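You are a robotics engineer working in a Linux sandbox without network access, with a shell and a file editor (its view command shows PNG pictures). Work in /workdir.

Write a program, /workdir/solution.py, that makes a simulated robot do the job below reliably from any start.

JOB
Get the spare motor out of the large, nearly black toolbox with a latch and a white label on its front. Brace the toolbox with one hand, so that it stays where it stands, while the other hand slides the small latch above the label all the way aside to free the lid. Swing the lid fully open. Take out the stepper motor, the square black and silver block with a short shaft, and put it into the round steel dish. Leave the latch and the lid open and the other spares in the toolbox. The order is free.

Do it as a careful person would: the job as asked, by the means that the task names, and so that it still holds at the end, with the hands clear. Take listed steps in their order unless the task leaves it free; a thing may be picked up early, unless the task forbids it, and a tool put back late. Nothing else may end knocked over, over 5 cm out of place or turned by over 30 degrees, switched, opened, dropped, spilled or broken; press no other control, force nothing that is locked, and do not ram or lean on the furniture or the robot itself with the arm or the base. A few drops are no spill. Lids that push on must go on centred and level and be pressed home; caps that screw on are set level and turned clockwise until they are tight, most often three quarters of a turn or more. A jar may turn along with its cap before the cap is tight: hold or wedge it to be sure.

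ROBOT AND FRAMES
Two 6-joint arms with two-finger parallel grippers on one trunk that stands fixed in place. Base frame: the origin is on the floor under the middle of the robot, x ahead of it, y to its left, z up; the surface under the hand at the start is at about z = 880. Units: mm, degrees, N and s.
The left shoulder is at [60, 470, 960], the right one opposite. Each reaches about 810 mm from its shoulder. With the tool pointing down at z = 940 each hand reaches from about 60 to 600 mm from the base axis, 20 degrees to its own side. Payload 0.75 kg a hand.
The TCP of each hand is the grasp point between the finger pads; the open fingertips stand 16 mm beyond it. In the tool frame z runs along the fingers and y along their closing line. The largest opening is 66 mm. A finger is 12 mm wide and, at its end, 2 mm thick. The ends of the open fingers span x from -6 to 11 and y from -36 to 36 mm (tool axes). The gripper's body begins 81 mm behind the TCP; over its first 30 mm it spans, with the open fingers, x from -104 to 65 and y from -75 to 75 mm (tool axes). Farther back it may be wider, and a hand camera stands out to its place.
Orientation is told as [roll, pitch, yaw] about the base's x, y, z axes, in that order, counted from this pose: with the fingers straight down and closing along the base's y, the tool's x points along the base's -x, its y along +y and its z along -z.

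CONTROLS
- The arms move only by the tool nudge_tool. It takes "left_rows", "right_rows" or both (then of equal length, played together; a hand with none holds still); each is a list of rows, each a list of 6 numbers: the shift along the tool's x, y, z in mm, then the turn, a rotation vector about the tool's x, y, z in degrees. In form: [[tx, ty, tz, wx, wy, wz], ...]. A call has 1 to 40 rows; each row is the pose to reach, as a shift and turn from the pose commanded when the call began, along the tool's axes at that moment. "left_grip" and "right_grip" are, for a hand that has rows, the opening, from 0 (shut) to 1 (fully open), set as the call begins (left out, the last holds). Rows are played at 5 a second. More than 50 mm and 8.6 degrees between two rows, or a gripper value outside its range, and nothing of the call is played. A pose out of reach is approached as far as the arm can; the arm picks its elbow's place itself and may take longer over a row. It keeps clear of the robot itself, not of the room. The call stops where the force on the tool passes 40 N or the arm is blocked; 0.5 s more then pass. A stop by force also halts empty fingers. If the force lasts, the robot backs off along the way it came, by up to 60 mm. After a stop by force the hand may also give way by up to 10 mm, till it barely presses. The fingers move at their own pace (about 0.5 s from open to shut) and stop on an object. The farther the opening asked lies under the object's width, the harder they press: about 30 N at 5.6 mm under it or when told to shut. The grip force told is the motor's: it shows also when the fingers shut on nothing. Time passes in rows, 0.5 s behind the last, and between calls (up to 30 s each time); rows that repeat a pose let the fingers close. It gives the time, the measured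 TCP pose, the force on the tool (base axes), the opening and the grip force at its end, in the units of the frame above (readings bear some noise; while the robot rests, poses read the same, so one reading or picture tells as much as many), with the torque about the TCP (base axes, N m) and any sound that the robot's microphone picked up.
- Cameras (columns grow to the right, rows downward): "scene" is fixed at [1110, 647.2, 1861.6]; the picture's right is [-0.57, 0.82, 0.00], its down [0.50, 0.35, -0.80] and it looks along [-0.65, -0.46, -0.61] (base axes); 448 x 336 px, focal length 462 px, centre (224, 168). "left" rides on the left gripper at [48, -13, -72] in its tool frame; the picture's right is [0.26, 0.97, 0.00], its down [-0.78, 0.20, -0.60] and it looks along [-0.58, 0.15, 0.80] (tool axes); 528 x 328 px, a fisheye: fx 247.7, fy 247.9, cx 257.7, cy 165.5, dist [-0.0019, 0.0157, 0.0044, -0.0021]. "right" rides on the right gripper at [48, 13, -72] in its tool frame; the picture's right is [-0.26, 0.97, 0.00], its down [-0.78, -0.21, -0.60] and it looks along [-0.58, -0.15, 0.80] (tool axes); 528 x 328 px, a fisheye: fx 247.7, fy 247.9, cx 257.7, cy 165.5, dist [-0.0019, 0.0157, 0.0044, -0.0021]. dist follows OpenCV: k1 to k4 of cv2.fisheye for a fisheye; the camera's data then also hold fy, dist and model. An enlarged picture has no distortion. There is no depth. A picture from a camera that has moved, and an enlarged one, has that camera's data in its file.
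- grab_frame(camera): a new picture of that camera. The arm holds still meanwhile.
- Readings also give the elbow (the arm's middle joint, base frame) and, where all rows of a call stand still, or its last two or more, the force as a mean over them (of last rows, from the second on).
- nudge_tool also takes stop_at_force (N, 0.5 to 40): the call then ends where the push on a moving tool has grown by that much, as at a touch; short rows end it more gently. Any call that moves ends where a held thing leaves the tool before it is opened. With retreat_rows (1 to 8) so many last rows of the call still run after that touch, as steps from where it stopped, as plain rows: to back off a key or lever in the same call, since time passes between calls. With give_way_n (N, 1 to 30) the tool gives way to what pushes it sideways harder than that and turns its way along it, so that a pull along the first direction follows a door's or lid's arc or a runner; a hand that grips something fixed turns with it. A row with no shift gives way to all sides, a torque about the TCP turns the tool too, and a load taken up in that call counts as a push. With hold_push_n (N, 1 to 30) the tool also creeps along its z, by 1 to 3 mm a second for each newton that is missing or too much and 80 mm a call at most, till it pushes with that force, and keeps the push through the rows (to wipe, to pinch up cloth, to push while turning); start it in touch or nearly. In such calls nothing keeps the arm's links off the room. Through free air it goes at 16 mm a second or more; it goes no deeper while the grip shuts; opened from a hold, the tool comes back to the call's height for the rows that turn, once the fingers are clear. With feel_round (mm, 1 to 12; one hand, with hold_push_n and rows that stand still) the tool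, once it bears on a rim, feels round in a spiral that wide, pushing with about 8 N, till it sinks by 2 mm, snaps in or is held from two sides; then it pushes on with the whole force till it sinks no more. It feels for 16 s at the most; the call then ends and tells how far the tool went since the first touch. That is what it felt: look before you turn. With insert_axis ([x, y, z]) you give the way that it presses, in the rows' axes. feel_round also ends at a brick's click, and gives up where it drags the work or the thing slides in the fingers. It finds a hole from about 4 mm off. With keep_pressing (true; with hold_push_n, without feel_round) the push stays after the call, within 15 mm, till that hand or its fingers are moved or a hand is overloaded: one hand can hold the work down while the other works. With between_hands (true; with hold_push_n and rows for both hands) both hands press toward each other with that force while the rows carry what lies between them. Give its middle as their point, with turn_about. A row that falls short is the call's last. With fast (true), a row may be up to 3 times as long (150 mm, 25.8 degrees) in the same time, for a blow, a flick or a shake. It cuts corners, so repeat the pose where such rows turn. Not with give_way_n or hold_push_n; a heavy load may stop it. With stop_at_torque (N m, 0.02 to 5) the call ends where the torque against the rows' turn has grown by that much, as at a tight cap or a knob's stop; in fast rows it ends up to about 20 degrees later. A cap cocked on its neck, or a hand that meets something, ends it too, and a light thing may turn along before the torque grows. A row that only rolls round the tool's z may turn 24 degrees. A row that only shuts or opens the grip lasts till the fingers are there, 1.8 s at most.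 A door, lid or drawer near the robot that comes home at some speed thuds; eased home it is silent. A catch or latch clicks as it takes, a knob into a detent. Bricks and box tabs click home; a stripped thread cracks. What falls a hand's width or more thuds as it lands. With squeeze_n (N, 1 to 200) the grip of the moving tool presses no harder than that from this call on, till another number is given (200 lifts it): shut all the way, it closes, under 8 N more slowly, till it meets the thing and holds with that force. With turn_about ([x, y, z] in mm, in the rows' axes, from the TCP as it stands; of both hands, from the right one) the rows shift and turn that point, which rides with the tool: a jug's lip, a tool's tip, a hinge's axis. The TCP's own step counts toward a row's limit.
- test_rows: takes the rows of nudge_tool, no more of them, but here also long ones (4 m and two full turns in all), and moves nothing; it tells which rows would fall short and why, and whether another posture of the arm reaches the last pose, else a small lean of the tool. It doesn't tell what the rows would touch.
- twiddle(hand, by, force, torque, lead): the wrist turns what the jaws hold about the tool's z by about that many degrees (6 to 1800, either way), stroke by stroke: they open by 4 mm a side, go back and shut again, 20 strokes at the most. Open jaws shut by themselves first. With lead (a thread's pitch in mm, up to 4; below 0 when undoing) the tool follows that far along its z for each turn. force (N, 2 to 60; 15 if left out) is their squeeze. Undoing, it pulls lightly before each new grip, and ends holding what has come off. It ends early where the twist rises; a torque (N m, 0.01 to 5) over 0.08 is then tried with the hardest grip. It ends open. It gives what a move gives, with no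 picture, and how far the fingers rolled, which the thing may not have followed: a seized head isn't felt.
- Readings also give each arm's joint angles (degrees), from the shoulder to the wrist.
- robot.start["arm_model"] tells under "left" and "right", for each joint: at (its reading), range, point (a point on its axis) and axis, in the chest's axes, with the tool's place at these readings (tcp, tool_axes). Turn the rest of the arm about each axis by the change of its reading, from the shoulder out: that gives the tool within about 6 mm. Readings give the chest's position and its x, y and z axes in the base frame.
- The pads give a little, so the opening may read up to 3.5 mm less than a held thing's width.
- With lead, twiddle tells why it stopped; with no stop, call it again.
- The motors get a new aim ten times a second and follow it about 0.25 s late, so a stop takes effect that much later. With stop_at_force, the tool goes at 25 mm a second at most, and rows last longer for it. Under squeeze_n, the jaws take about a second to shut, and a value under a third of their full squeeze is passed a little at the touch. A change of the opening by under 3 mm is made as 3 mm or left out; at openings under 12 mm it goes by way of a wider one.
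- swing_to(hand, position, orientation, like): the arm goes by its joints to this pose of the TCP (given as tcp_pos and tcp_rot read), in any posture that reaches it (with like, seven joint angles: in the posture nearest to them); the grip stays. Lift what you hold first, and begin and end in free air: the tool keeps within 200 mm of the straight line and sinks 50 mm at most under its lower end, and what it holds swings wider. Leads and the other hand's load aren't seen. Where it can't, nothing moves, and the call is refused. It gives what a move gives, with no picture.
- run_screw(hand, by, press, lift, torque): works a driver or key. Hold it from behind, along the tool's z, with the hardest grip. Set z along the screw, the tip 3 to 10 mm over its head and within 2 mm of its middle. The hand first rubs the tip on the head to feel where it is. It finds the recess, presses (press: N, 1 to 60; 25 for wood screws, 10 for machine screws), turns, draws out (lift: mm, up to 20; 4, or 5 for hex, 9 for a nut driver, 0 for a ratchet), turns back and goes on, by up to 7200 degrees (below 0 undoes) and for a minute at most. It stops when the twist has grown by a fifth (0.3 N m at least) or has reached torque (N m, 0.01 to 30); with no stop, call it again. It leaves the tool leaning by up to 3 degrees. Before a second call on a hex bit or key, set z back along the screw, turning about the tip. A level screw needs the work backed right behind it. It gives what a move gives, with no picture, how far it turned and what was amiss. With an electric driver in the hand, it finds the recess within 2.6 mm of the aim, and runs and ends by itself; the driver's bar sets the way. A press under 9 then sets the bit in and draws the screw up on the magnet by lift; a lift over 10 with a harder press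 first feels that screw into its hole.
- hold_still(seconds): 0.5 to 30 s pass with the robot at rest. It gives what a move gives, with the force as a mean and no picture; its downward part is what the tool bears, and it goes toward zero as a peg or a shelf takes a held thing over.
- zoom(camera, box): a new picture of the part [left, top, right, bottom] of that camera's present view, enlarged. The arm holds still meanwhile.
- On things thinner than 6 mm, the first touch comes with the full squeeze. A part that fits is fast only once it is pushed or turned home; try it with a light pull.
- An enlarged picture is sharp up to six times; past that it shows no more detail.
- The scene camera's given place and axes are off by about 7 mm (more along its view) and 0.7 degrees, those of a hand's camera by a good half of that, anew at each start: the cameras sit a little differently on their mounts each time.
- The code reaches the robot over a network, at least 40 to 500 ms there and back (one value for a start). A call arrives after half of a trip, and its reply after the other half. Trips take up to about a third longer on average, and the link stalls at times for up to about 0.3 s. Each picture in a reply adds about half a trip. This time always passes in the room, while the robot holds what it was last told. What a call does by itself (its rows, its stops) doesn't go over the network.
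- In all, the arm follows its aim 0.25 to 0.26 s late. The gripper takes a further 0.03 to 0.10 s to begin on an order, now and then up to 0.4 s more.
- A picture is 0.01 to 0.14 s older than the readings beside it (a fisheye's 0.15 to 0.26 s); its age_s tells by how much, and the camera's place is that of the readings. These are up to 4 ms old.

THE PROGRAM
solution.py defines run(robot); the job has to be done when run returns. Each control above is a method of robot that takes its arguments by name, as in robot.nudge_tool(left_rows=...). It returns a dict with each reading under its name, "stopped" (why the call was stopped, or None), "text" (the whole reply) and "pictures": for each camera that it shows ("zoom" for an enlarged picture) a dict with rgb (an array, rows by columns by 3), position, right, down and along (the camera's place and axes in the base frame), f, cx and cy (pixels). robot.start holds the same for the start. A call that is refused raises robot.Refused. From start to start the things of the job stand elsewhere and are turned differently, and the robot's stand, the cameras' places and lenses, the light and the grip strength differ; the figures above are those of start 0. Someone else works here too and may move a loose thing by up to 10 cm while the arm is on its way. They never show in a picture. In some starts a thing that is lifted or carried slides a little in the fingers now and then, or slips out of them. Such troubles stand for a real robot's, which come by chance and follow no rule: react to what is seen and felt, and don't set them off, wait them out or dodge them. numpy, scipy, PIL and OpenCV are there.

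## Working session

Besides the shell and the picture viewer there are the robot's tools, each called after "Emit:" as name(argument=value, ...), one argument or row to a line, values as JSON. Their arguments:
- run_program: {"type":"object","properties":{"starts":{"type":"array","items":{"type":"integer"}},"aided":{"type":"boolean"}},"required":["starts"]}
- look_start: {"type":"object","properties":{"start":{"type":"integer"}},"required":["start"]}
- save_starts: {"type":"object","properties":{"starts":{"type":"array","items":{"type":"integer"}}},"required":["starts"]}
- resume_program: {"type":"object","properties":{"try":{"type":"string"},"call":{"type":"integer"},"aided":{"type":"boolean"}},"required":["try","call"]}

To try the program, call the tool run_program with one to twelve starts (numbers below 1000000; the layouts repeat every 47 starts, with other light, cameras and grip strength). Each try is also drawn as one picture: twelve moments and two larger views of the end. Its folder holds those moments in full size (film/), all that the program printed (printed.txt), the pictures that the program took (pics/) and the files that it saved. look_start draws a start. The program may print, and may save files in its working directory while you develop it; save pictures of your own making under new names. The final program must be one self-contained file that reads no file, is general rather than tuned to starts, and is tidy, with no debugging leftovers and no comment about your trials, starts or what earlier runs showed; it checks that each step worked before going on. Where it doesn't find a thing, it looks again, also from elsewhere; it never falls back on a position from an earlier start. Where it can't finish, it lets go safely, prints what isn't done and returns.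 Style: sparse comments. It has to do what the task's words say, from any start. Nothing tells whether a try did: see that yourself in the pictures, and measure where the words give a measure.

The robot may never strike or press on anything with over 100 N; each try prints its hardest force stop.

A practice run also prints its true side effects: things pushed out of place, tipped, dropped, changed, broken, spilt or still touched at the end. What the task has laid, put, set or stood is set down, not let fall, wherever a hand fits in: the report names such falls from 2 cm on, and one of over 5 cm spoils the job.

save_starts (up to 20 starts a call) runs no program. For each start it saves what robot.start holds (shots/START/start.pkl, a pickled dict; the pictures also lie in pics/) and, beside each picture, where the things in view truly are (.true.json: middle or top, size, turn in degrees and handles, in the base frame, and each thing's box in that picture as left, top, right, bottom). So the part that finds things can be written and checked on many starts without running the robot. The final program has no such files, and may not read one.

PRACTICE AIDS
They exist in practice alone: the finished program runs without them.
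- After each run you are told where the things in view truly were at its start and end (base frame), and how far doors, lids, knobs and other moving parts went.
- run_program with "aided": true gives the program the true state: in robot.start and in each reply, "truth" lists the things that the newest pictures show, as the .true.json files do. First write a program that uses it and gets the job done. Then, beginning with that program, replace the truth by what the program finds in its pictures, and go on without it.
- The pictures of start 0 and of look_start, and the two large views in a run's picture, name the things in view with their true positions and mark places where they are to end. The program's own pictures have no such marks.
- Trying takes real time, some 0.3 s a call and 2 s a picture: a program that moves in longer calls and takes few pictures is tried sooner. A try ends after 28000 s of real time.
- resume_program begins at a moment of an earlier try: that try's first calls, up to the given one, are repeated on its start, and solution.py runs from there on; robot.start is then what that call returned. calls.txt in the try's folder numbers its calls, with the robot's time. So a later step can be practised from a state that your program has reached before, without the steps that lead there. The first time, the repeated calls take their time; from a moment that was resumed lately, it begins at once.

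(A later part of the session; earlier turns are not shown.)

Emit:
run_program(
  starts=[508,179,273,189,146,145,477,613],
  aided=true,
)

```text
start 508: the program ran to its end; ended at 432 s after 374 calls; force stops 5, the hardest at 40 N; side effects: none; picture: runs/054_start508/film.png
truly, at the start (base frame, mm): spares case middle [561.0, 20.0, 924.0], turned 30.0 degrees; spares case latch middle [597.0, -41.0, 965.0], slid to 0.0 (shut 0.0, open 26.0); spares case lid middle [560.0, 22.0, 977.0], turned to -0.0 degrees (shut 0.0, open 96.0); steel parts dish middle [298.0, 104.0, 901.0], turned -8.0 degrees; glass wash jar middle [540.0, 470.0, 925.0], turned -90.0 degrees; frame corner middle [506.0, 300.0, 889.0], turned -90.0 degrees; wire brush middle [540.0, 690.0, 900.0], turned -87.0 degrees; empty spool middle [655.0, 535.0, 903.0], turned -82.0 degrees
truly, at the end (base frame, mm): spares case middle [558.0, 16.0, 924.0], turned 45.0 degrees; spares case latch middle [615.0, -27.0, 965.0], slid to 9.4 (shut 0.0, open 26.0); spares case lid middle [556.0, 18.0, 977.0], turned to -0.0 degrees (shut 0.0, open 96.0); steel parts dish middle [298.0, 104.0, 901.0], turned -8.0 degrees; glass wash jar middle [540.0, 470.0, 925.0], turned -90.0 degrees; frame corner middle [506.0, 300.0, 889.0], turned -90.0 degrees; wire brush middle [540.0, 690.0, 900.0], turned -87.0 degrees; empty spool middle [655.0, 535.0, 903.0], turned -82.0 degrees
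truly, parts that move: spares case latch slides from 0 (shut) to 26 (open) mm: 0 at the start, 0 to 9.4 on the way, 9.4 at the end; spares case lid turns from 0 (shut) to 96 (open) degrees: -0 at the start, -0 to -0 on the way, -0 at the end; frame corner screw turns from 0 (shut) to 1440 (open) degrees: 0 at the start, 0 to 0 on the way, 0 at the end; printer menu dial turns from 0 (shut) to 240 (open) degrees: 0 at the start, 0 to 0 on the way, 0 at the end; printer door turns from 0 (shut) to 100 (open) degrees: 57.1 at the start, 57.1 to 57.1 on the way, 57.1 at the end; filament dryer dial turns from 0 (shut) to 180 (open) degrees: 0 at the start, 0 to 0 on the way, 0 at the end
Setback: stopped in row 2 (right hand): the arm was blocked |Setback: the latch is not all the way aside|Not done: the latch is not aside; the lid is not fully open; the motor is not in the dish

start 179: the program ran to its end; ended at 223 s after 188 calls; force stops 1, the hardest at 40 N; side effects: none; picture: runs/054_start179/film.png
truly, at the start (base frame, mm): spares case middle [561.0, 20.0, 924.0], turned 30.0 degrees; spares case latch middle [597.0, -41.0, 965.0], slid to 0.0 (shut 0.0, open 26.0); spares case lid middle [560.0, 22.0, 977.0], turned to -0.0 degrees (shut 0.0, open 96.0); steel parts dish middle [298.0, 104.0, 901.0], turned -8.0 degrees; glass wash jar middle [540.0, 470.0, 925.0], turned -90.0 degrees; frame corner middle [506.0, 300.0, 889.0], turned -90.0 degrees; wire brush middle [540.0, 690.0, 900.0], turned -87.0 degrees; empty spool middle [655.0, 535.0, 903.0], turned -82.0 degrees
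truly, at the end (base frame, mm): spares case middle [565.0, 24.0, 924.0], turned 36.0 degrees; spares case latch middle [627.0, -19.0, 965.0], slid to 26.0 (shut 0.0, open 26.0); spares case lid middle [563.0, 26.0, 977.0], turned to -0.0 degrees (shut 0.0, open 96.0); steel parts dish middle [298.0, 104.0, 901.0], turned -8.0 degrees; glass wash jar middle [540.0, 470.0, 925.0], turned -90.0 degrees; frame corner middle [506.0, 300.0, 889.0], turned -90.0 degrees; wire brush middle [540.0, 690.0, 900.0], turned -87.0 degrees; empty spool middle [655.0, 535.0, 903.0], turned -82.0 degrees
truly, parts that move: spares case latch slides from 0 (shut) to 26 (open) mm: 0 at the start, 0 to 26 on the way, 26 at the end; spares case lid turns from 0 (shut) to 96 (open) degrees: -0 at the start, -0 to -0 on the way, -0 at the end; frame corner screw turns from 0 (shut) to 1440 (open) degrees: 0 at the start, 0 to 0 on the way, 0 at the end; printer menu dial turns from 0 (shut) to 240 (open) degrees: 0 at the start, 0 to 0 on the way, 0 at the end; printer door turns from 0 (shut) to 100 (open) degrees: 57.1 at the start, 57.1 to 57.1 on the way, 57.1 at the end; filament dryer dial turns from 0 (shut) to 180 (open) degrees: 0 at the start, 0 to 0 on the way, 0 at the end
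Not done: the lid is not fully open; the motor is not in the dish

start 273: the program ran to its end; ended at 142 s after 119 calls; force stops 1, the hardest at 40 N; side effects: none; picture: runs/054_start273/film.png
truly, at the start (base frame, mm): spares case middle [561.0, 20.0, 924.0], turned 30.0 degrees; spares case latch middle [597.0, -41.0, 965.0], slid to 0.0 (shut 0.0, open 26.0); spares case lid middle [560.0, 22.0, 977.0], turned to -0.0 degrees (shut 0.0, open 96.0); steel parts dish middle [298.0, 104.0, 901.0], turned -8.0 degrees; glass wash jar middle [540.0, 470.0, 925.0], turned -90.0 degrees; frame corner middle [506.0, 300.0, 889.0], turned -90.0 degrees; wire brush middle [540.0, 690.0, 900.0], turned -87.0 degrees; empty spool middle [655.0, 535.0, 903.0], turned -82.0 degrees
truly, at the end (base frame, mm): spares case middle [563.0, 24.0, 924.0], turned 33.0 degrees; spares case latch middle [624.0, -21.0, 965.0], slid to 26.0 (shut 0.0, open 26.0); spares case lid middle [562.0, 26.0, 977.0], turned to -0.0 degrees (shut 0.0, open 96.0); steel parts dish middle [298.0, 104.0, 901.0], turned -8.0 degrees; glass wash jar middle [540.0, 470.0, 925.0], turned -90.0 degrees; frame corner middle [506.0, 300.0, 889.0], turned -90.0 degrees; wire brush middle [540.0, 690.0, 900.0], turned -87.0 degrees; empty spool middle [655.0, 535.0, 903.0], turned -82.0 degrees
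truly, parts that move: spares case latch slides from 0 (shut) to 26 (open) mm: 0 at the start, 0 to 26 on the way, 26 at the end; spares case lid turns from 0 (shut) to 96 (open) degrees: -0 at the start, -0 to -0 on the way, -0 at the end; frame corner screw turns from 0 (shut) to 1440 (open) degrees: 0 at the start, 0 to 0 on the way, 0 at the end; printer menu dial turns from 0 (shut) to 240 (open) degrees: 0 at the start, 0 to 0 on the way, 0 at the end; left belt tension knob turns from 0 (shut) to 180 (open) degrees: 180 at the start, 180 to 180 on the way, 180 at the end; printer door turns from 0 (shut) to 100 (open) degrees: 57.1 at the start, 57.1 to 57.1 on the way, 57.1 at the end; side camera turns from -40 (shut) to 40 (open) degrees: -0 at the start, -0 to -0 on the way, -0 at the end; filament dryer dial turns from 0 (shut) to 180 (open) degrees: 0 at the start, 0 to 0 on the way, 0 at the end
Not done: the lid is not fully open; the motor is not in the dish

start 189: the program ran to its end; ended at 192 s after 177 calls; force stops 1, the hardest at 40 N; side effects: none; picture: runs/054_start189/film.png
truly, at the start (base frame, mm): spares case middle [512.0, -112.0, 924.0], turned 0.0 degrees; spares case latch middle [512.0, -183.0, 965.0], slid to 0.0 (shut 0.0, open 26.0); spares case lid middle [512.0, -110.0, 977.0], turned to -0.0 degrees (shut 0.0, open 96.0); steel parts dish middle [473.0, 213.0, 901.0], turned -2.0 degrees; glass wash jar middle [540.0, 470.0, 925.0], turned -90.0 degrees; wire brush middle [540.0, 690.0, 900.0], turned -87.0 degrees; frame corner middle [607.0, 300.0, 889.0], turned -90.0 degrees; empty spool middle [655.0, 535.0, 903.0], turned -82.0 degrees
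truly, at the end (base frame, mm): spares case middle [525.0, -81.0, 924.0], turned 17.0 degrees; spares case latch middle [570.0, -142.0, 965.0], slid to 26.0 (shut 0.0, open 26.0); spares case lid middle [524.0, -79.0, 977.0], turned to -0.0 degrees (shut 0.0, open 96.0); steel parts dish middle [473.0, 213.0, 901.0], turned -2.0 degrees; glass wash jar middle [540.0, 470.0, 925.0], turned -90.0 degrees; wire brush middle [540.0, 690.0, 900.0], turned -87.0 degrees; frame corner middle [607.0, 300.0, 889.0], turned -90.0 degrees; empty spool middle [655.0, 535.0, 903.0], turned -82.0 degrees
truly, parts that move: spares case latch slides from 0 (shut) to 26 (open) mm: 0 at the start, 0 to 26 on the way, 26 at the end; spares case lid turns from 0 (shut) to 96 (open) degrees: -0 at the start, -0 to -0 on the way, -0 at the end; frame corner screw turns from 0 (shut) to 1440 (open) degrees: 0 at the start, 0 to 0 on the way, 0 at the end; printer door turns from 0 (shut) to 100 (open) degrees: 57.1 at the start, 57.1 to 57.1 on the way, 57.1 at the end; printer menu dial turns from 0 (shut) to 240 (open) degrees: 0 at the start, 0 to 0 on the way, 0 at the end; side camera turns from -40 (shut) to 40 (open) degrees: -0 at the start, -0 to -0 on the way, -0 at the end
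Not done: the lid is not fully open; the motor is not in the dish

start 146: the program ran to its end; ended at 75 s after 58 calls; force stops 0; side effects: none; picture: runs/054_start146/film.png
truly, at the start (base frame, mm): spares case middle [541.0, -82.0, 924.0], turned -99.0 degrees; spares case latch middle [471.0, -71.0, 965.0], slid to 0.0 (shut 0.0, open 26.0); spares case lid middle [544.0, -82.0, 977.0], turned to -0.0 degrees (shut 0.0, open 96.0); steel parts dish middle [418.0, 209.0, 901.0], turned -64.0 degrees; glass wash jar middle [590.0, 470.0, 925.0], turned -90.0 degrees; wire brush middle [590.0, 690.0, 900.0], turned -87.0 degrees
truly, at the end (base frame, mm): spares case middle [545.0, -88.0, 924.0], turned -95.0 degrees; spares case latch middle [472.0, -107.0, 965.0], slid to 26.0 (shut 0.0, open 26.0); spares case lid middle [548.0, -88.0, 977.0], turned to -0.0 degrees (shut 0.0, open 96.0); steel parts dish middle [418.0, 209.0, 901.0], turned -64.0 degrees; glass wash jar middle [590.0, 470.0, 925.0], turned -90.0 degrees; wire brush middle [590.0, 690.0, 900.0], turned -87.0 degrees; frame corner screw middle [630.0, 322.0, 902.0], turned to 0.0 degrees (shut 0.0, open 1440.0)
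truly, parts that move: spares case latch slides from 0 (shut) to 26 (open) mm: 0 at the start, 0 to 26 on the way, 26 at the end; spares case lid turns from 0 (shut) to 96 (open) degrees: -0 at the start, -0 to -0 on the way, -0 at the end; frame corner screw turns from 0 (shut) to 1440 (open) degrees: 0 at the start, 0 to 0 on the way, 0 at the end; filament dryer dial turns from 0 (shut) to 180 (open) degrees: 0 at the start, 0 to 0 on the way, 0 at the end
Not done: the lid is not fully open; the motor is not in the dish

start 145: the program ran to its end; ended at 96 s after 66 calls; force stops 0; side effects: none; picture: runs/054_start145/film.png
truly, at the start (base frame, mm): spares case middle [374.0, -75.0, 924.0], turned -72.0 degrees; spares case latch middle [307.0, -97.0, 965.0], slid to 0.0 (shut 0.0, open 26.0); spares case lid middle [376.0, -74.0, 977.0], turned to -0.0 degrees (shut 0.0, open 96.0); steel parts dish middle [329.0, 223.0, 901.0], turned -158.0 degrees; glass wash jar middle [540.0, 420.0, 925.0], turned -90.0 degrees; wire brush middle [540.0, 640.0, 900.0], turned -87.0 degrees; frame corner middle [583.0, 250.0, 889.0], turned -90.0 degrees; empty spool middle [655.0, 485.0, 903.0], turned -82.0 degrees
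truly, at the end (base frame, mm): spares case middle [376.0, -74.0, 924.0], turned -71.0 degrees; spares case latch middle [317.0, -122.0, 965.0], slid to 26.0 (shut 0.0, open 26.0); spares case lid middle [378.0, -73.0, 977.0], turned to -0.0 degrees (shut 0.0, open 96.0); steel parts dish middle [329.0, 223.0, 901.0], turned -158.0 degrees; glass wash jar middle [540.0, 420.0, 925.0], turned -90.0 degrees; wire brush middle [540.0, 640.0, 900.0], turned -87.0 degrees; frame corner screw middle [552.0, 272.0, 902.0], turned to 0.0 degrees (shut 0.0, open 1440.0); frame corner middle [583.0, 250.0, 889.0], turned -90.0 degrees; empty spool middle [655.0, 485.0, 903.0], turned -82.0 degrees
truly, parts that move: spares case latch slides from 0 (shut) to 26 (open) mm: 0 at the start, 0 to 26 on the way, 26 at the end; spares case lid turns from 0 (shut) to 96 (open) degrees: -0 at the start, -0 to -0 on the way, -0 at the end; frame corner screw turns from 0 (shut) to 1440 (open) degrees: 0 at the start, 0 to 0 on the way, 0 at the end
Not done: the lid is not fully open; the motor is not in the dish

start 477: the program ran to its end; ended at 100 s after 74 calls; force stops 0; side effects: none; picture: runs/054_start477/film.png
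truly, at the start (base frame, mm): spares case middle [363.0, -60.0, 924.0], turned -131.0 degrees; spares case latch middle [309.0, -13.0, 965.0], slid to 0.0 (shut 0.0, open 26.0); spares case lid middle [365.0, -61.0, 977.0], turned to -0.0 degrees (shut 0.0, open 96.0); steel parts dish middle [319.0, 266.0, 901.0], turned -38.0 degrees; glass wash jar middle [540.0, 520.0, 925.0], turned -90.0 degrees; frame corner middle [551.0, 229.0, 889.0], turned -90.0 degrees; wire brush middle [540.0, 740.0, 900.0], turned -87.0 degrees
truly, at the end (base frame, mm): spares case middle [366.0, -65.0, 924.0], turned -129.0 degrees; spares case latch middle [295.0, -40.0, 965.0], slid to 26.0 (shut 0.0, open 26.0); spares case lid middle [368.0, -66.0, 977.0], turned to -0.0 degrees (shut 0.0, open 96.0); steel parts dish middle [319.0, 266.0, 901.0], turned -38.0 degrees; glass wash jar middle [540.0, 520.0, 925.0], turned -90.0 degrees; frame corner middle [551.0, 229.0, 889.0], turned -90.0 degrees; wire brush middle [540.0, 740.0, 900.0], turned -87.0 degrees
truly, parts that move: spares case latch slides from 0 (shut) to 26 (open) mm: 0 at the start, 0 to 26 on the way, 26 at the end; spares case lid turns from 0 (shut) to 96 (open) degrees: -0 at the start, -0 to -0 on the way, -0 at the end; frame corner screw turns from 0 (shut) to 1440 (open) degrees: -0 at the start, -0 to -0 on the way, -0 at the end
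Not done: the lid is not fully open; the motor is not in the dish

start 613: the program ran to its end; ended at 126 s after 117 calls; force stops 0; side effects: none; picture: runs/054_start613/film.png
truly, at the start (base frame, mm): spares case middle [439.0, -57.0, 924.0], turned 19.0 degrees; spares case latch middle [462.0, -124.0, 965.0], slid to 0.0 (shut 0.0, open 26.0); spares case lid middle [438.0, -55.0, 977.0], turned to -0.0 degrees (shut 0.0, open 96.0); steel parts dish middle [288.0, 200.0, 901.0], turned -92.0 degrees; frame corner middle [440.0, 300.0, 889.0], turned -90.0 degrees; glass wash jar middle [540.0, 470.0, 925.0], turned -90.0 degrees; wire brush middle [540.0, 690.0, 900.0], turned -87.0 degrees; empty spool middle [655.0, 535.0, 903.0], turned -82.0 degrees
truly, at the end (base frame, mm): spares case middle [441.0, -53.0, 924.0], turned 21.0 degrees; spares case latch middle [491.0, -110.0, 965.0], slid to 26.0 (shut 0.0, open 26.0); spares case lid middle [440.0, -50.0, 977.0], turned to -0.0 degrees (shut 0.0, open 96.0); steel parts dish middle [288.0, 200.0, 901.0], turned -92.0 degrees; frame corner middle [440.0, 300.0, 889.0], turned -90.0 degrees; glass wash jar middle [540.0, 470.0, 925.0], turned -90.0 degrees; wire brush middle [540.0, 690.0, 900.0], turned -87.0 degrees; empty spool middle [655.0, 535.0, 903.0], turned -82.0 degrees
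truly, parts that move: spares case latch slides from 0 (shut) to 26 (open) mm: 0 at the start, 0 to 26 on the way, 26 at the end; spares case lid turns from 0 (shut) to 96 (open) degrees: -0 at the start, -0 to -0 on the way, -0 at the end; frame corner screw turns from 0 (shut) to 1440 (open) degrees: -0 at the start, -0 to -0 on the way, -0 at the end; printer door turns from 0 (shut) to 100 (open) degrees: 57.1 at the start, 57.1 to 57.1 on the way, 57.1 at the end; printer menu dial turns from 0 (shut) to 240 (open) degrees: 0 at the start, 0 to 0 on the way, 0 at the end; left belt tension knob turns from 0 (shut) to 180 (open) degrees: 180 at the start, 180 to 180 on the way, 180 at the end; side camera turns from -40 (shut) to 40 (open) degrees: -0 at the start, -0 to -0 on the way, -0 at the end
Not done: the lid is not fully open; the motor is not in the dish
```

```bash
cd /workdir; python3 lt.py 054; python3 lt.py 054_start189 -v
```

```text
# 054_start145 latch right (78, 37, 0) brace [ -6.  45. -90.] [-72 -42 105]
    bear(28 84 [-2.6 -0.8 21.8] [-0.5 1.1 -1.8]) [0.25 T 1 -0 0 L0.0] {n14 S0 F17 r33 b25} [26.0 T 1 2 1 L26.0]
# 054_start146 latch right (85, 37, 0) brace [ 21.  28. -90.] [-72 -42 105]
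    bear(28 57 [ 0.9 -3.5 25.7] [-0.5 0.6 -1.7]) [0.0 T 2 3 0 L0.0] {n15 S10 F12 r30 b27} [26.25 T 5 6 4 L26.0]
# 054_start179 latch right (36, 25, 0) brace [-69.  36. -90.] [ 50 -22 105]
    bear(28 52 [12.9 -5.4 29.2] [-0.5 0.5 -1.3]) [0.5 T 0 -1 0 L0.0] {n45 S42 F14 r31 b30} [10.0 T 0 1 2 L10.6] {n32 S24 F15 r30 b34} [20.5 T 4 0 3 L21.5] STOP-left bear(27 53 [ 22.6 -14.5 27.1] [-0.8 1. -1.2]) {n31 S23 F14 r31 b31} [27.0 T 6 0 5 L26.0]
# 054_start189 latch right (57, 31, 0) brace [-61.  32. -90.] [-72 -32 105]
    bear(28 49 [ 2. 1. 22.6] [-0.5 0.7 -1.1]) [0.5 T 0 -1 0 L0.0] STOP-left bear(27 49 [ 18.2 -23.6 27.2] [-0.4 0.9 -1.5]) {n23 S0 F10 r29 b26} [1.0 T 4 8 4 L0.6] {n31 S10 F14 r31 b28} [18.25 T 9 22 11 L18.0] {n9 S0 F0 r19 b24} [18.25 T 8 21 11 L18.0] {n19 S13 F14 r30 b37} [26.5 T 13 31 17 L26.0]
# 054_start273 latch right (36, 25, 0) brace [-69.  36. -90.] [ 50 -22 105]
    bear(28 50 [ 16.8 -10. 30.1] [-0.5 0.7 -1. ]) [0.5 T 0 -1 0 L0.0] STOP-right bear(27 52 [ 1.6 2.2 18.5] [-1.7 0.9 -1.1]) {n35 S27 F11 r29 b32} [15.75 T -1 -0 1 L15.4] {n25 S18 F8 r29 b23} [26.5 T 4 2 3 L26.0]
# 054_start477 latch left (85, 25, 0) brace [205.  66.   0.] [  0 -32 105]
    bear(28 85 [ 0.2 2.8 24.2] [ 0.2 -0.2 -0.4]) [0.0 T -1 0 0 L0.0] {n25 S2 F13 r29 b33} [26.0 T 2 6 2 L26.0]
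# 054_start508 latch right (36, 25, 0) brace [-69.  36. -90.] [ 50 -22 105]
    STOP-left STOP-left bear(24 45 [16.2 -8.3 22.2] [-1.2 1. -1.7]) [-0.5 T 0 -1 0 L0.0] STOP-left STOP-left bear(21 47 [14.5 -9.3 18.7] [-1.3 1. -1.7]) {n14 S8 F18 r34 b27} [0.0 T 4 -0 2 L0.5] STOP-right <stopped in row 2 (right hand): the a> bear(28 52 [-7.4 11.6 20.8] [-1.1 1. -1.6]) {n34 S25 F11 r29 b21} [0.25 T -16 -5 7 L0.9] {n37 S32 F16 r34 b39} [7.5 T -10 -3 10 L8.2] STOP-left bear(27 53 [ 14.5 -11.1 33. ] [-0.5 0.7 -1.5]) {n9 S4 F14 r32 b36} [7.75 T -11 -4 10 L8.2] {n30 S25 F14 r37 b30} [8.0 T -6 -2 13 L8.6] {n21 S20 F8 r30 b28} [8.0 T -7 -3 13 L8.7] {n30 S27 F12 r30 b29} [8.25 T -6 -2 14 L9.0] {n24 S15 F11 r33 b32} [8.75 T -5 -2 15 L9.4] <the latch is not all the way aside>
# 054_start613 latch right (71, 37, 0) brace [-69.  36. -90.] [ 50 -32 105]
    bear(28 53 [ 8. -5.5 26.7] [-0.8 0.8 -1. ]) [0.25 T 0 0 0 L0.0] {n70 S59 F10 r31 b30} [26.0 T 4 3 2 L26.0]
# 054_start189 latch right (57, 31, 0) brace [-61.  32. -90.] [-72 -32 105]
    bear(28 49 [ 2. 1. 22.6] [-0.5 0.7 -1.1]) [0.5 T 0 -1 0 L0.0]
  -4.9/75.2/85.0 F0.1 r14 c3.0 r25 L-0.0; -3.0/75.2/84.3 F0.1 r14 c3.0 r25 L-0.0; -1.6/75.1/83.9 F0.1 r16 c3.0 r24 L0.0; -1.4/74.9/83.9 F0.1 r18 c3.0 r24 L0.0; -1.2/74.8/84.0 F0.2 r17 c3.0 r25 L0.0; -0.7/74.5/83.9 F0.3 r20 c3.0 r25 L0.0; -0.3/74.1/83.9 F1.0 r23 c3.0 r25 L0.0; 0.1/73.8/83.8 F1.8 r17 c3.0 r25 L0.0; 0.3/73.7/83.7 F2.7 r21 c3.0 r26 L0.1; 0.7/73.2/83.8 F3.5 r23 c3.0 r26 L0.1; 1.1/73.0/83.7 F4.5 r20 c3.0 r26 L0.1; 1.6/72.9/83.8 F5.0 r20 c3.0 r25 L0.1; 2.3/72.2/84.0 F5.6 r26 c3.0 r26 L0.2; 3.1/71.6/83.9 F6.1 r25 c3.0 r26 L0.2; 3.5/71.2/83.9 F6.7 r25 c3.0 r25 L0.2; 3.8/70.9/84.0 F7.4 r25 c3.0 r25 L0.2; 4.2/70.6/84.0 F8.0 r25 c3.0 r26 L0.3; 5.0/70.1/83.8 F8.7 r25 c5.2 r24 L0.3; 5.7/69.3/83.9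 F9.1 r23 c5.2 r24 L0.4; 6.0/69.1/83.9 F9.5 r27 c5.2 r25 L0.4; 6.1/68.9/83.9 F10.0 r25 c5.2 r25 L0.4; 6.8/68.7/84.0 F10.1 r27 c5.2 r25 L0.5; 7.9/67.8/84.0 F10.3 r29 c5.2 r24 L0.5;  STOP-left bear(27 49 [ 18.2 -23.6 27.2] [-0.4 0.9 -1.5]) {n23 S0 F10 r29 b26} [1.0 T 4 8 4 L0.6]
  -5.8/73.2/85.0 F0.1 r15 c3.0 r28 L0.6; -4.3/73.0/85.5 F0.4 r14 c3.0 r28 L0.6; -3.3/72.9/86.1 F1.2 r15 c3.0 r27 L0.6; -1.4/72.8/85.9 F1.6 r16 c3.0 r26 L0.6; -1.1/72.7/85.9 F3.3 r19 c3.0 r26 L0.6; 0.1/72.3/85.8 F4.4 r12 c3.0 r26 L0.6; 0.3/72.1/85.7 F5.4 r23 c3.0 r26 L0.6; 0.5/71.9/85.6 F6.3 r25 c3.0 r24 L0.7; 0.6/71.7/85.6 F7.1 r24 c3.0 r25 L0.7; 1.1/71.4/85.6 F8.1 r23 c3.0 r25 L0.7; 1.5/70.9/85.7 F9.0 r25 c3.0 r24 L0.7; 2.0/70.4/85.7 F9.8 r25 c3.0 r25 L0.8; 3.1/69.8/85.7 F10.4 r27 c3.0 r23 L0.8; 3.9/69.2/85.6 F11.0 r27 c3.0 r24 L0.8; 4.9/68.5/85.7 F11.7 r26 c3.0 r23 L0.9; 6.3/67.5/85.7 F12.6 r28 c3.0 r23 L0.9; 7.8/66.4/85.7 F12.8 r27 c3.0 r23 L0.9; 10.0/64.7/86.0 F13.0 r29 c3.0 r23 L1.0; 11.9/63.3/86.0 F13.0 r27 c3.0 r23 L1.0; 13.1/62.4/86.2 F13.0 r28 c9.2 r21 L1.2; 15.0/62.0/86.2 F12.6 r31 c9.2 r22 L2.3; 17.1/61.5/85.6 F12.8 r20S c9.2 r21 L4.5; 19.5/61.4/85.9 F12.8 r13S c9.2 r20 L7.0; 20.8/61.2/85.9 F12.6 r15S c9.2 r22 L8.1; 22.5/61.0/85.6 F12.4 r9S c9.2 r21 L9.7; 23.7/60.9/85.4 F12.4 r16S c9.2 r22 L11.1; 25.4/60.8/85.5 F12.8 r18S c9.2 r23 L12.5; 26.7/60.3/85.2 F13.2 r18S c9.2 r22 L13.7; 27.9/60.1/85.3 F14.0 r18S c9.2 r21 L14.9; 30.0/59.7/85.1 F13.9 r11S c9.2 r22 L16.7; 31.7/59.2/84.9 F14.4 r12S c9.2 r23 L18.0;  {n31 S10 F14 r31 b28} [18.25 T 9 22 11 L18.0]
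  12.5/72.1/85.4 F0.1 r16 c3.0 r23 L18.0; 14.2/71.8/84.6 F0.1 r16 c3.0 r23 L18.0; 16.8/72.0/84.6 F0.1 r19 c3.0 r23 L18.0; 19.9/71.9/84.0 F0.1 r18 c3.0 r24 L18.0; 22.2/71.5/84.7 F0.1 r17 c3.0 r23 L18.0; 25.1/71.5/85.9 F0.1 r17 c3.0 r23 L18.0; 27.8/71.6/85.0 F0.1 r17 c3.0 r23 L18.0; 31.5/71.7/85.3 F0.1 r18 c3.0 r23 L18.0; 34.1/71.4/85.9 F0.1 r19 c3.0 r22 L18.0;  {n9 S0 F0 r19 b24} [18.25 T 8 21 11 L18.0]
  13.0/71.7/85.5 F0.1 r17 c3.0 r22 L18.0; 15.3/71.3/85.3 F0.1 r18 c3.0 r22 L18.0; 16.4/70.1/85.2 F2.0 r27 c3.0 r22 L18.0; 17.3/69.2/85.3 F4.3 r27 c3.0 r22 L18.1; 18.3/68.6/85.1 F5.4 r10 c3.0 r22 L18.1; 20.0/67.1/85.4 F6.3 r30 c3.0 r23 L18.1; 20.8/66.6/85.4 F7.0 r5S c3.0 r23 L18.2; 21.4/65.7/85.3 F7.9 r3S c3.0 r22 L18.2; 22.4/65.0/85.0 F8.8 r5S c3.0 r22 L18.2; 23.6/64.2/85.1 F9.5 r4S c3.0 r21 L18.3; 24.2/63.8/85.0 F10.0 r2S c3.0 r21 L18.3; 25.4/62.3/85.2 F11.4 r9S c9.1 r37 L18.4; 26.1/62.3/85.1 F12.0 r8S c9.1 r35 L18.8; 27.9/62.3/84.7 F12.0 r8S c9.1 r31 L20.5; 29.8/61.8/84.7 F12.7 r8S c9.1 r32 L22.5; 31.4/61.9/84.6 F12.9 r9S c9.1 r29 L24.0; 32.6/61.9/84.6 F13.6 r10S c9.1 r30 L25.3; 35.0/61.1/84.6 F14.0 r2S c9.1 r29 L26.0; 37.3/60.3/84.5 F14.5 r3S c9.1 r28 L26.0;  {n19 S13 F14 r30 b37} [26.5 T 13 31 17 L26.0]
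```

```bash
cd /workdir && grep -n -A42 'latch start' runs/054_start508/out.txt | sed -n 1,125p | cut -c1-150 | sed 's/^[0-9]*[-:] *//; s/stopped in row.*stop);//' | awk 'NR<22 || NR>30' | head -110
```

```text
latch start [ -7.2 -75.   86.8] 0.4 0.35
latch -5.9 -74.9 86.9 F0.1 r22 brace -0.3 0.4 -0.3 c3.0 p24 r26 T -0 -1 0 L0.0
latch -4.0 -75.0 85.5 F0.1 r24 brace -0.3 0.4 -0.3 c3.0 p24 r25 T -0 -1 0 L0.0
latch -3.4 -75.1 85.2 F0.1 r31 brace -0.1 0.7 -0.4 c3.0 p24 r25 T -0 -1 0 L0.0
latch -2.1 -74.8 85.4 F0.1 r33 brace 0.5 0.6 -0.2 c3.0 p24 r23 T -0 -1 0 L0.0
latch -1.3 -74.5 85.5 F0.9 r34 brace 1.1 0.9 -0.2 c3.0 p24 r20 T 1 -0 0 L0.1
latch -1.0 -74.2 85.4 F1.3 r32 brace 1.5 1.6 -0.1 c3.0 p24 r18 T 1 -0 0 L0.1
latch -0.6 -74.1 85.9 F5.1 r7S brace 1.5 1.7 0.0 c3.0 p24 r18 T 1 -0 0 L0.1
latch -0.3 -74.1 83.8 F6.3 r6S brace 1.8 1.9 0.0 c3.0 p24 r18 T 1 0 0 L0.2
latch -0.5 -74.0 83.6 F10.0 r7S brace 1.8 1.9 0.1 c3.0 p24 r19 T 1 0 0 L0.2
latch -0.1 -74.1 83.7 F12.3 r1S brace 2.0 1.9 0.1 c3.0 p24 r19 T 1 0 0 L0.2
latch 0.4 -74.0 83.8 F14.2 r3S brace 2.1 1.9 -0.1 c3.0 p24 r19 T 1 0 1 L0.3
latch 1.5 -73.9 83.6 F14.9 r1S brace 2.7 2.1 -0.1 c3.0 p24 r19 T 2 -0 1 L0.3
latch 1.9 -73.9 83.6 F17.6 r13S brace -0.6 1.1 -0.2 c11.3 p24 r24 T 2 -0 1 L0.4
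latch 2.9 -74.7 84.5 F13.5 r4S brace -3.8 0.0 -0.1 c11.3 p24 r27 T 2 -0 1 L0.4
REPLY left  the commanded pose 
REPLY left  the commanded pose 
bear 21 47 [14.5 -9.3 18.7] [-1.3  1.  -1.7] T 4 -0 2 L0.5
anchor right [-7.8 -4.4  0.6] [ 0.1 -0.2 -2.5] 8 2
offset 0.0 T 4 -0 2 L0.5
== latched
latch -1.8 -73.2 84.5 F1.6 r29 brace -0.5 0.9 0.1 c3.0 p21 r20 T 4 0 2 L0.6
latch -1.5 -73.1 85.1 F4.5 r16S brace -0.3 1.0 0.1 c3.0 p21 r19 T 4 0 2 L0.6
latch -0.8 -73.0 85.0 F5.3 r13S brace 0.3 0.9 0.1 c3.0 p21 r19 T 4 1 2 L0.6
latch -0.5 -73.2 84.4 F7.8 r20S brace 0.6 1.1 0.1 c3.0 p21 r18 T 4 1 2 L0.6
latch 0.3 -73.1 84.6 F9.3 r19S brace 1.0 1.3 0.0 c3.0 p21 r18 T 5 1 3 L0.7
latch 2.4 -72.9 85.8 F7.4 r4S brace 2.4 2.1 0.1 c3.0 p21 r19 T 5 1 3 L0.7
latch 3.6 -72.5 85.1 F7.3 r13S brace 3.3 2.3 0.0 c3.0 p21 r19 T 7 2 4 L0.7
latch 5.5 -72.4 85.9 F6.7 r4S brace 4.6 2.9 0.1 c3.0 p21 r19 T 8 2 4 L0.8
latch 6.4 -72.2 85.0 F6.4 r4S brace 5.2 3.0 0.2 c3.0 p21 r19 T 8 2 4 L0.8
latch 7.0 -71.9 84.1 F9.2 r7S brace 5.6 3.2 0.2 c3.0 p21 r19 T 8 2 5 L0.8
latch 7.2 -71.9 84.1 F10.7 r3S brace 5.6 3.2 0.2 c3.0 p21 r18 T 9 3 5 L0.9
latch 7.9 -72.5 84.3 F11.0 r5S brace 6.7 3.5 0.1 c3.0 p21 r19 T 10 3 5 L0.9
latch 11.2 -76.8 87.2 F1.0 r5S brace 7.1 3.7 0.3 c3.0 p21 r19 T 10 3 5 L0.9
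latch 13.1 -74.4 85.9 F0.1 r3S brace 7.1 3.7 0.3 c3.0 p21 r20 T 10 3 5 L0.9
latch 14.6 -73.6 86.0 F0.1 r2S brace 7.1 3.8 0.3 c3.0 p21 r19 T 10 3 5 L0.9
latch 16.1 -74.0 86.6 F0.1 r2S brace 7.1 3.8 0.3 c3.0 p21 r19 T 10 3 5 L0.9
latch 17.1 -75.1 84.7 F0.1 r6S brace 7.0 3.8 0.3 c3.0 p21 r18 T 10 3 5 L0.9
latch 18.8 -76.8 84.9 F0.1 r5S brace 7.0 3.8 0.3 c3.0 p21 r19 T 10 3 5 L0.9
latch 20.9 -78.6 85.4 F0.1 r6S brace 7.0 3.8 0.3 c3.0 p21 r19 T 10 3 5 L0.9
latch 23.5 -79.9 86.5 F0.1 r4S brace 7.0 3.8 0.3 c3.0 p21 r19 T 10 3 5 L0.9
latch 25.5 -82.3 85.6 F0.1 r8S brace 6.9 3.9 0.3 c3.0 p21 r19 T 10 3 5 L0.9
latch 28.1 -84.5 86.7 F0.1 r9S brace 7.0 3.9 0.3 c3.0 p21 r18 T 10 3 5 L0.9
latch 29.1 -83.9 93.2 F0.1 r9S brace 6.8 3.9 0.2 c3.0 p21 r18 T 10 3 5 L0.9
latch 30.1 -81.1 103.8 F0.1 r9S brace 6.5 3.9 0.2 c3.0 p21 r18 T 10 3 5 L0.9
latch 25.7 -72.9 112.7 F0.1 r13S brace 0.9 2.3 0.0 c3.0 p21 r18 T 4 1 5 L0.9
latch 17.8 -67.1 115.7 F6.2 r20S brace -8.7 -0.7 0.3 c3.0 p21 r17 T -6 -2 6 L0.9
REPLY right stopped in row 2 (right hand): the arm was blocked (hand on the other arm); the commanded pose is now the measured one None 22.4 [-2.5 
Setback: stopped in row 2 (right hand): the arm was blocked (hand on the other arm); the commanded pose is now the measured one
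== survey
sight right [0.81] [84] ([568.0, 18.0, 906.0], 36)
sight left [0.96] [100] ([567.0, 27.0, 877.0], 36)
label 0.6 2 lid 0
dish right 0.88 [323. 128. 892.]
dish left 0.63 [314. 122. 864.]
-
latch start [ -7.6 -74.5  85.9] 0.2 0.31
latch -6.2 -74.2 86.2 F0.1 r24 brace -0.0 -0.2 -0.0 c3.0 p28 r26 T -16 -5 7 L0.9
latch -5.1 -74.2 85.8 F0.1 r24 brace -0.0 -0.2 -0.0 c3.0 p28 r25 T -16 -5 7 L0.9
latch -3.5 -74.3 85.9 F0.1 r24 brace -0.0 -0.2 -0.0 c3.0 p28 r26 T -16 -5 7 L0.9
latch -2.9 -74.1 85.9 F2.2 r18 brace 0.1 -0.1 -0.0 c3.0 p28 r25 T -16 -5 7 L0.9
latch -2.5 -74.4 85.9 F4.0 r34 brace 0.2 -0.1 -0.1 c3.0 p28 r25 T -16 -5 7 L1.0
latch -0.9 -74.4 86.2 F6.3 r8S brace 1.0 0.2 -0.3 c3.0 p28 r25 T -16 -5 8 L1.0
latch 0.4 -74.3 86.2 F2.2 r10S brace 2.3 0.1 -0.4 c3.0 p28 r26 T -14 -5 8 L1.0
latch 0.7 -74.3 86.1 F2.6 r6S brace 2.5 0.0 -0.4 c3.0 p28 r26 T -14 -5 8 L1.1
latch 0.6 -74.3 86.0 F6.0 r9S brace 2.6 0.0 -0.4 c3.0 p28 r26 T -14 -5 8 L1.1
latch 1.5 -74.3 85.9 F3.6 r6S brace 2.9 0.4 -0.3 c3.0 p28 r25 T -14 -5 8 L1.1
latch 1.7 -74.2 85.9 F4.8 r8S brace 3.0 0.5 -0.3 c3.0 p28 r26 T -14 -5 8 L1.2
latch 2.5 -74.0 85.4 F1.6 r13S brace 4.0 0.5 -0.3 c3.0 p28 r25 T -13 -4 9 L1.2
latch 2.3 -73.9 85.1 F5.4 r11S brace 4.0 0.5 -0.3 c3.0 p28 r26 T -13 -4 9 L1.2
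latch 3.5 -74.0 84.9 F2.9 r9S brace 4.6 0.6 -0.3 c3.0 p28 r26 T -13 -4 9 L1.3
latch 3.5 -74.0 84.9 F8.1 r12S brace 4.7 0.5 -0.3 c6.1 p28 r27 T -13 -4 9 L1.4
latch 4.8 -74.1 85.3 F10.0 r8S brace 4.9 0.6 -0.3 c6.1 p28 r27 T -13 -4 9 L2.2
latch 6.4 -74.0 85.3 F5.1 r5S brace 4.9 0.7 -0.3 c6.1 p28 r27 T -13 -4 9 L3.9
latch 6.5 -73.9 85.3 F7.3 r7S brace 4.9 0.6 -0.3 c6.1 p28 r26 T -13 -4 9 L3.9
latch 7.8 -73.8 85.4 F5.3 r13S brace 5.0 0.7 -0.3 c6.1 p28 r26 T -11 -4 9 L5.4
latch 8.8 -73.8 85.6 F7.3 r10S brace 5.1 0.7 -0.2 c6.1 p28 r26 T -11 -4 9 L6.0
latch 8.8 -73.8 85.1 F16.5 r23S brace -0.4 0.9 -0.5 c11.7 p28 r31 T -11 -4 9 L6.1
latch 10.6 -73.8 85.5 F13.0 r4S brace -1.4 1.1 -0.1 c5.2 p28 r30 T -11 -4 9 L7.9
latch 12.8 -73.3 85.3 F3.7 r10S brace 0.0 1.0 -0.2 c3.0 p28 r39 T -10 -3 10 L8.0
latch 13.1 -73.3 85.1 F8.0 r7S brace 0.1 1.0 -0.4 c3.0 p28 r38 T -10 -3 10 L8.0
latch 14.6 -73.8 85.8 F5.2 r5S brace 1.0 1.1 -0.2 c3.0 p28 r25 T -9 -4 10 L8.1
latch 15.2 -73.2 85.6 F2.6 r8S brace 1.7 1.3 -0.3 c3.0 p28 r26 T -9 -3 10 L8.1
latch 15.3 -73.1 85.3 F5.9 r6S brace 1.7 1.3 -0.3 c3.0 p28 r25 T -9 -3 10 L8.1
latch 16.8 -75.2 85.1 F3.4 r16S brace 2.4 1.5 -0.3 c3.0 p28 r28 T -9 -3 11 L8.2
latch 18.9 -76.5 86.0 F0.1 r4S brace 2.1 1.4 -0.2 c3.0 p28 r26 T -9 -3 11 L8.2
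latch 20.7 -78.3 86.1 F0.1 r6S brace 2.1 1.4 -0.1 c3.0 p28 r26 T -9 -3 11 L8.2
latch 22.9 -79.8 87.0 F0.1 r11S brace 2.1 1.4 -0.1 c3.0 p28 r26 T -9 -3 11 L8.2
latch 24.7 -82.3 85.8 F0.1 r6S brace 2.1 1.4 -0.1 c3.0 p28 r25 T -9 -3 11 L8.2
latch 27.1 -83.8 87.4 F0.1 r8S brace 2.1 1.4 -0.1 c3.0 p28 r26 T -9 -3 11 L8.2
latch 28.7 -86.1 87.1 F0.1 r9S brace 2.1 1.4 -0.2 c3.0 p28 r26 T -9 -3 11 L8.2
latch 29.5 -86.3 88.7 F0.1 r14S brace 2.4 1.8 -0.4 c3.0 p28 r26 T -9 -3 11 L8.2
latch 31.6 -87.0 93.7 F0.1 r11S brace 2.9 1.8 -0.5 c3.0 p28 r27 T -8 -2 11 L8.2
latch 33.0 -86.7 101.1 F0.1 r22S brace 3.0 1.8 -0.5 c3.0 p28 r27 T -8 -2 11 L8.2
anchor right [-10.3  -6.9  -0. ] [ 0.2 -0.1 -3. ] 9 1
offset 7.5 T -10 -3 10 L8.2
== latched
latch start [ -0.  -75.1  84. ] 0.2 0.31
latch 1.0 -73.4 85.1 F0.8 r26 brace 0.2 1.3 -0.2 c3.0 p28 r27 T -10 -3 10 L8.2
latch 2.9 -72.5 86.0 F0.1 r27 brace 0.1 1.3 -0.2 c3.0 p28 r27 T -10 -3 10 L8.2
latch 4.9 -72.5 86.4 F0.1 r28 brace 0.1 1.3 -0.2 c3.0 p28 r28 T -10 -3 10 L8.2
latch 6.2 -72.6 83.6 F2.7 r14 brace 0.3 1.4 -0.2 c3.0 p28 r27 T -10 -3 10 L8.2
latch 5.8 -73.1 83.8 F4.7 r30 brace 0.2 1.3 -0.3 c3.0 p28 r27 T -10 -3 10 L8.2
latch 6.5 -73.6 88.9 F10.4 r32S brace 0.4 1.4 -0.3 c3.0 p28 r27 T -10 -3 10 L8.2
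latch 9.0 -76.6 86.8 F8.3 r21S brace 0.2 1.3 -0.3 c3.0 p28 r28 T -10 -3 10 L8.2
latch 10.9 -75.7 85.5 F6.1 r10S brace 0.2 1.3 -0.2 c3.0 p28 r27 T -10 -3 10 L8.2
latch 12.3 -75.2 88.4 F14.1 r16S brace 0.1 1.3 -0.3 c6.1 p28 r36 T -10 -3 10 L8.2
REPLY left  the commanded pose
bear 27 53 [ 14.5 -11.1  33. ] [-0.5  0.7 -1.5] T -11 -4 10 L8.2
anchor right [-0.5 -0.9 -0.9] [-0.2  0.2  0.3] 9 1
```

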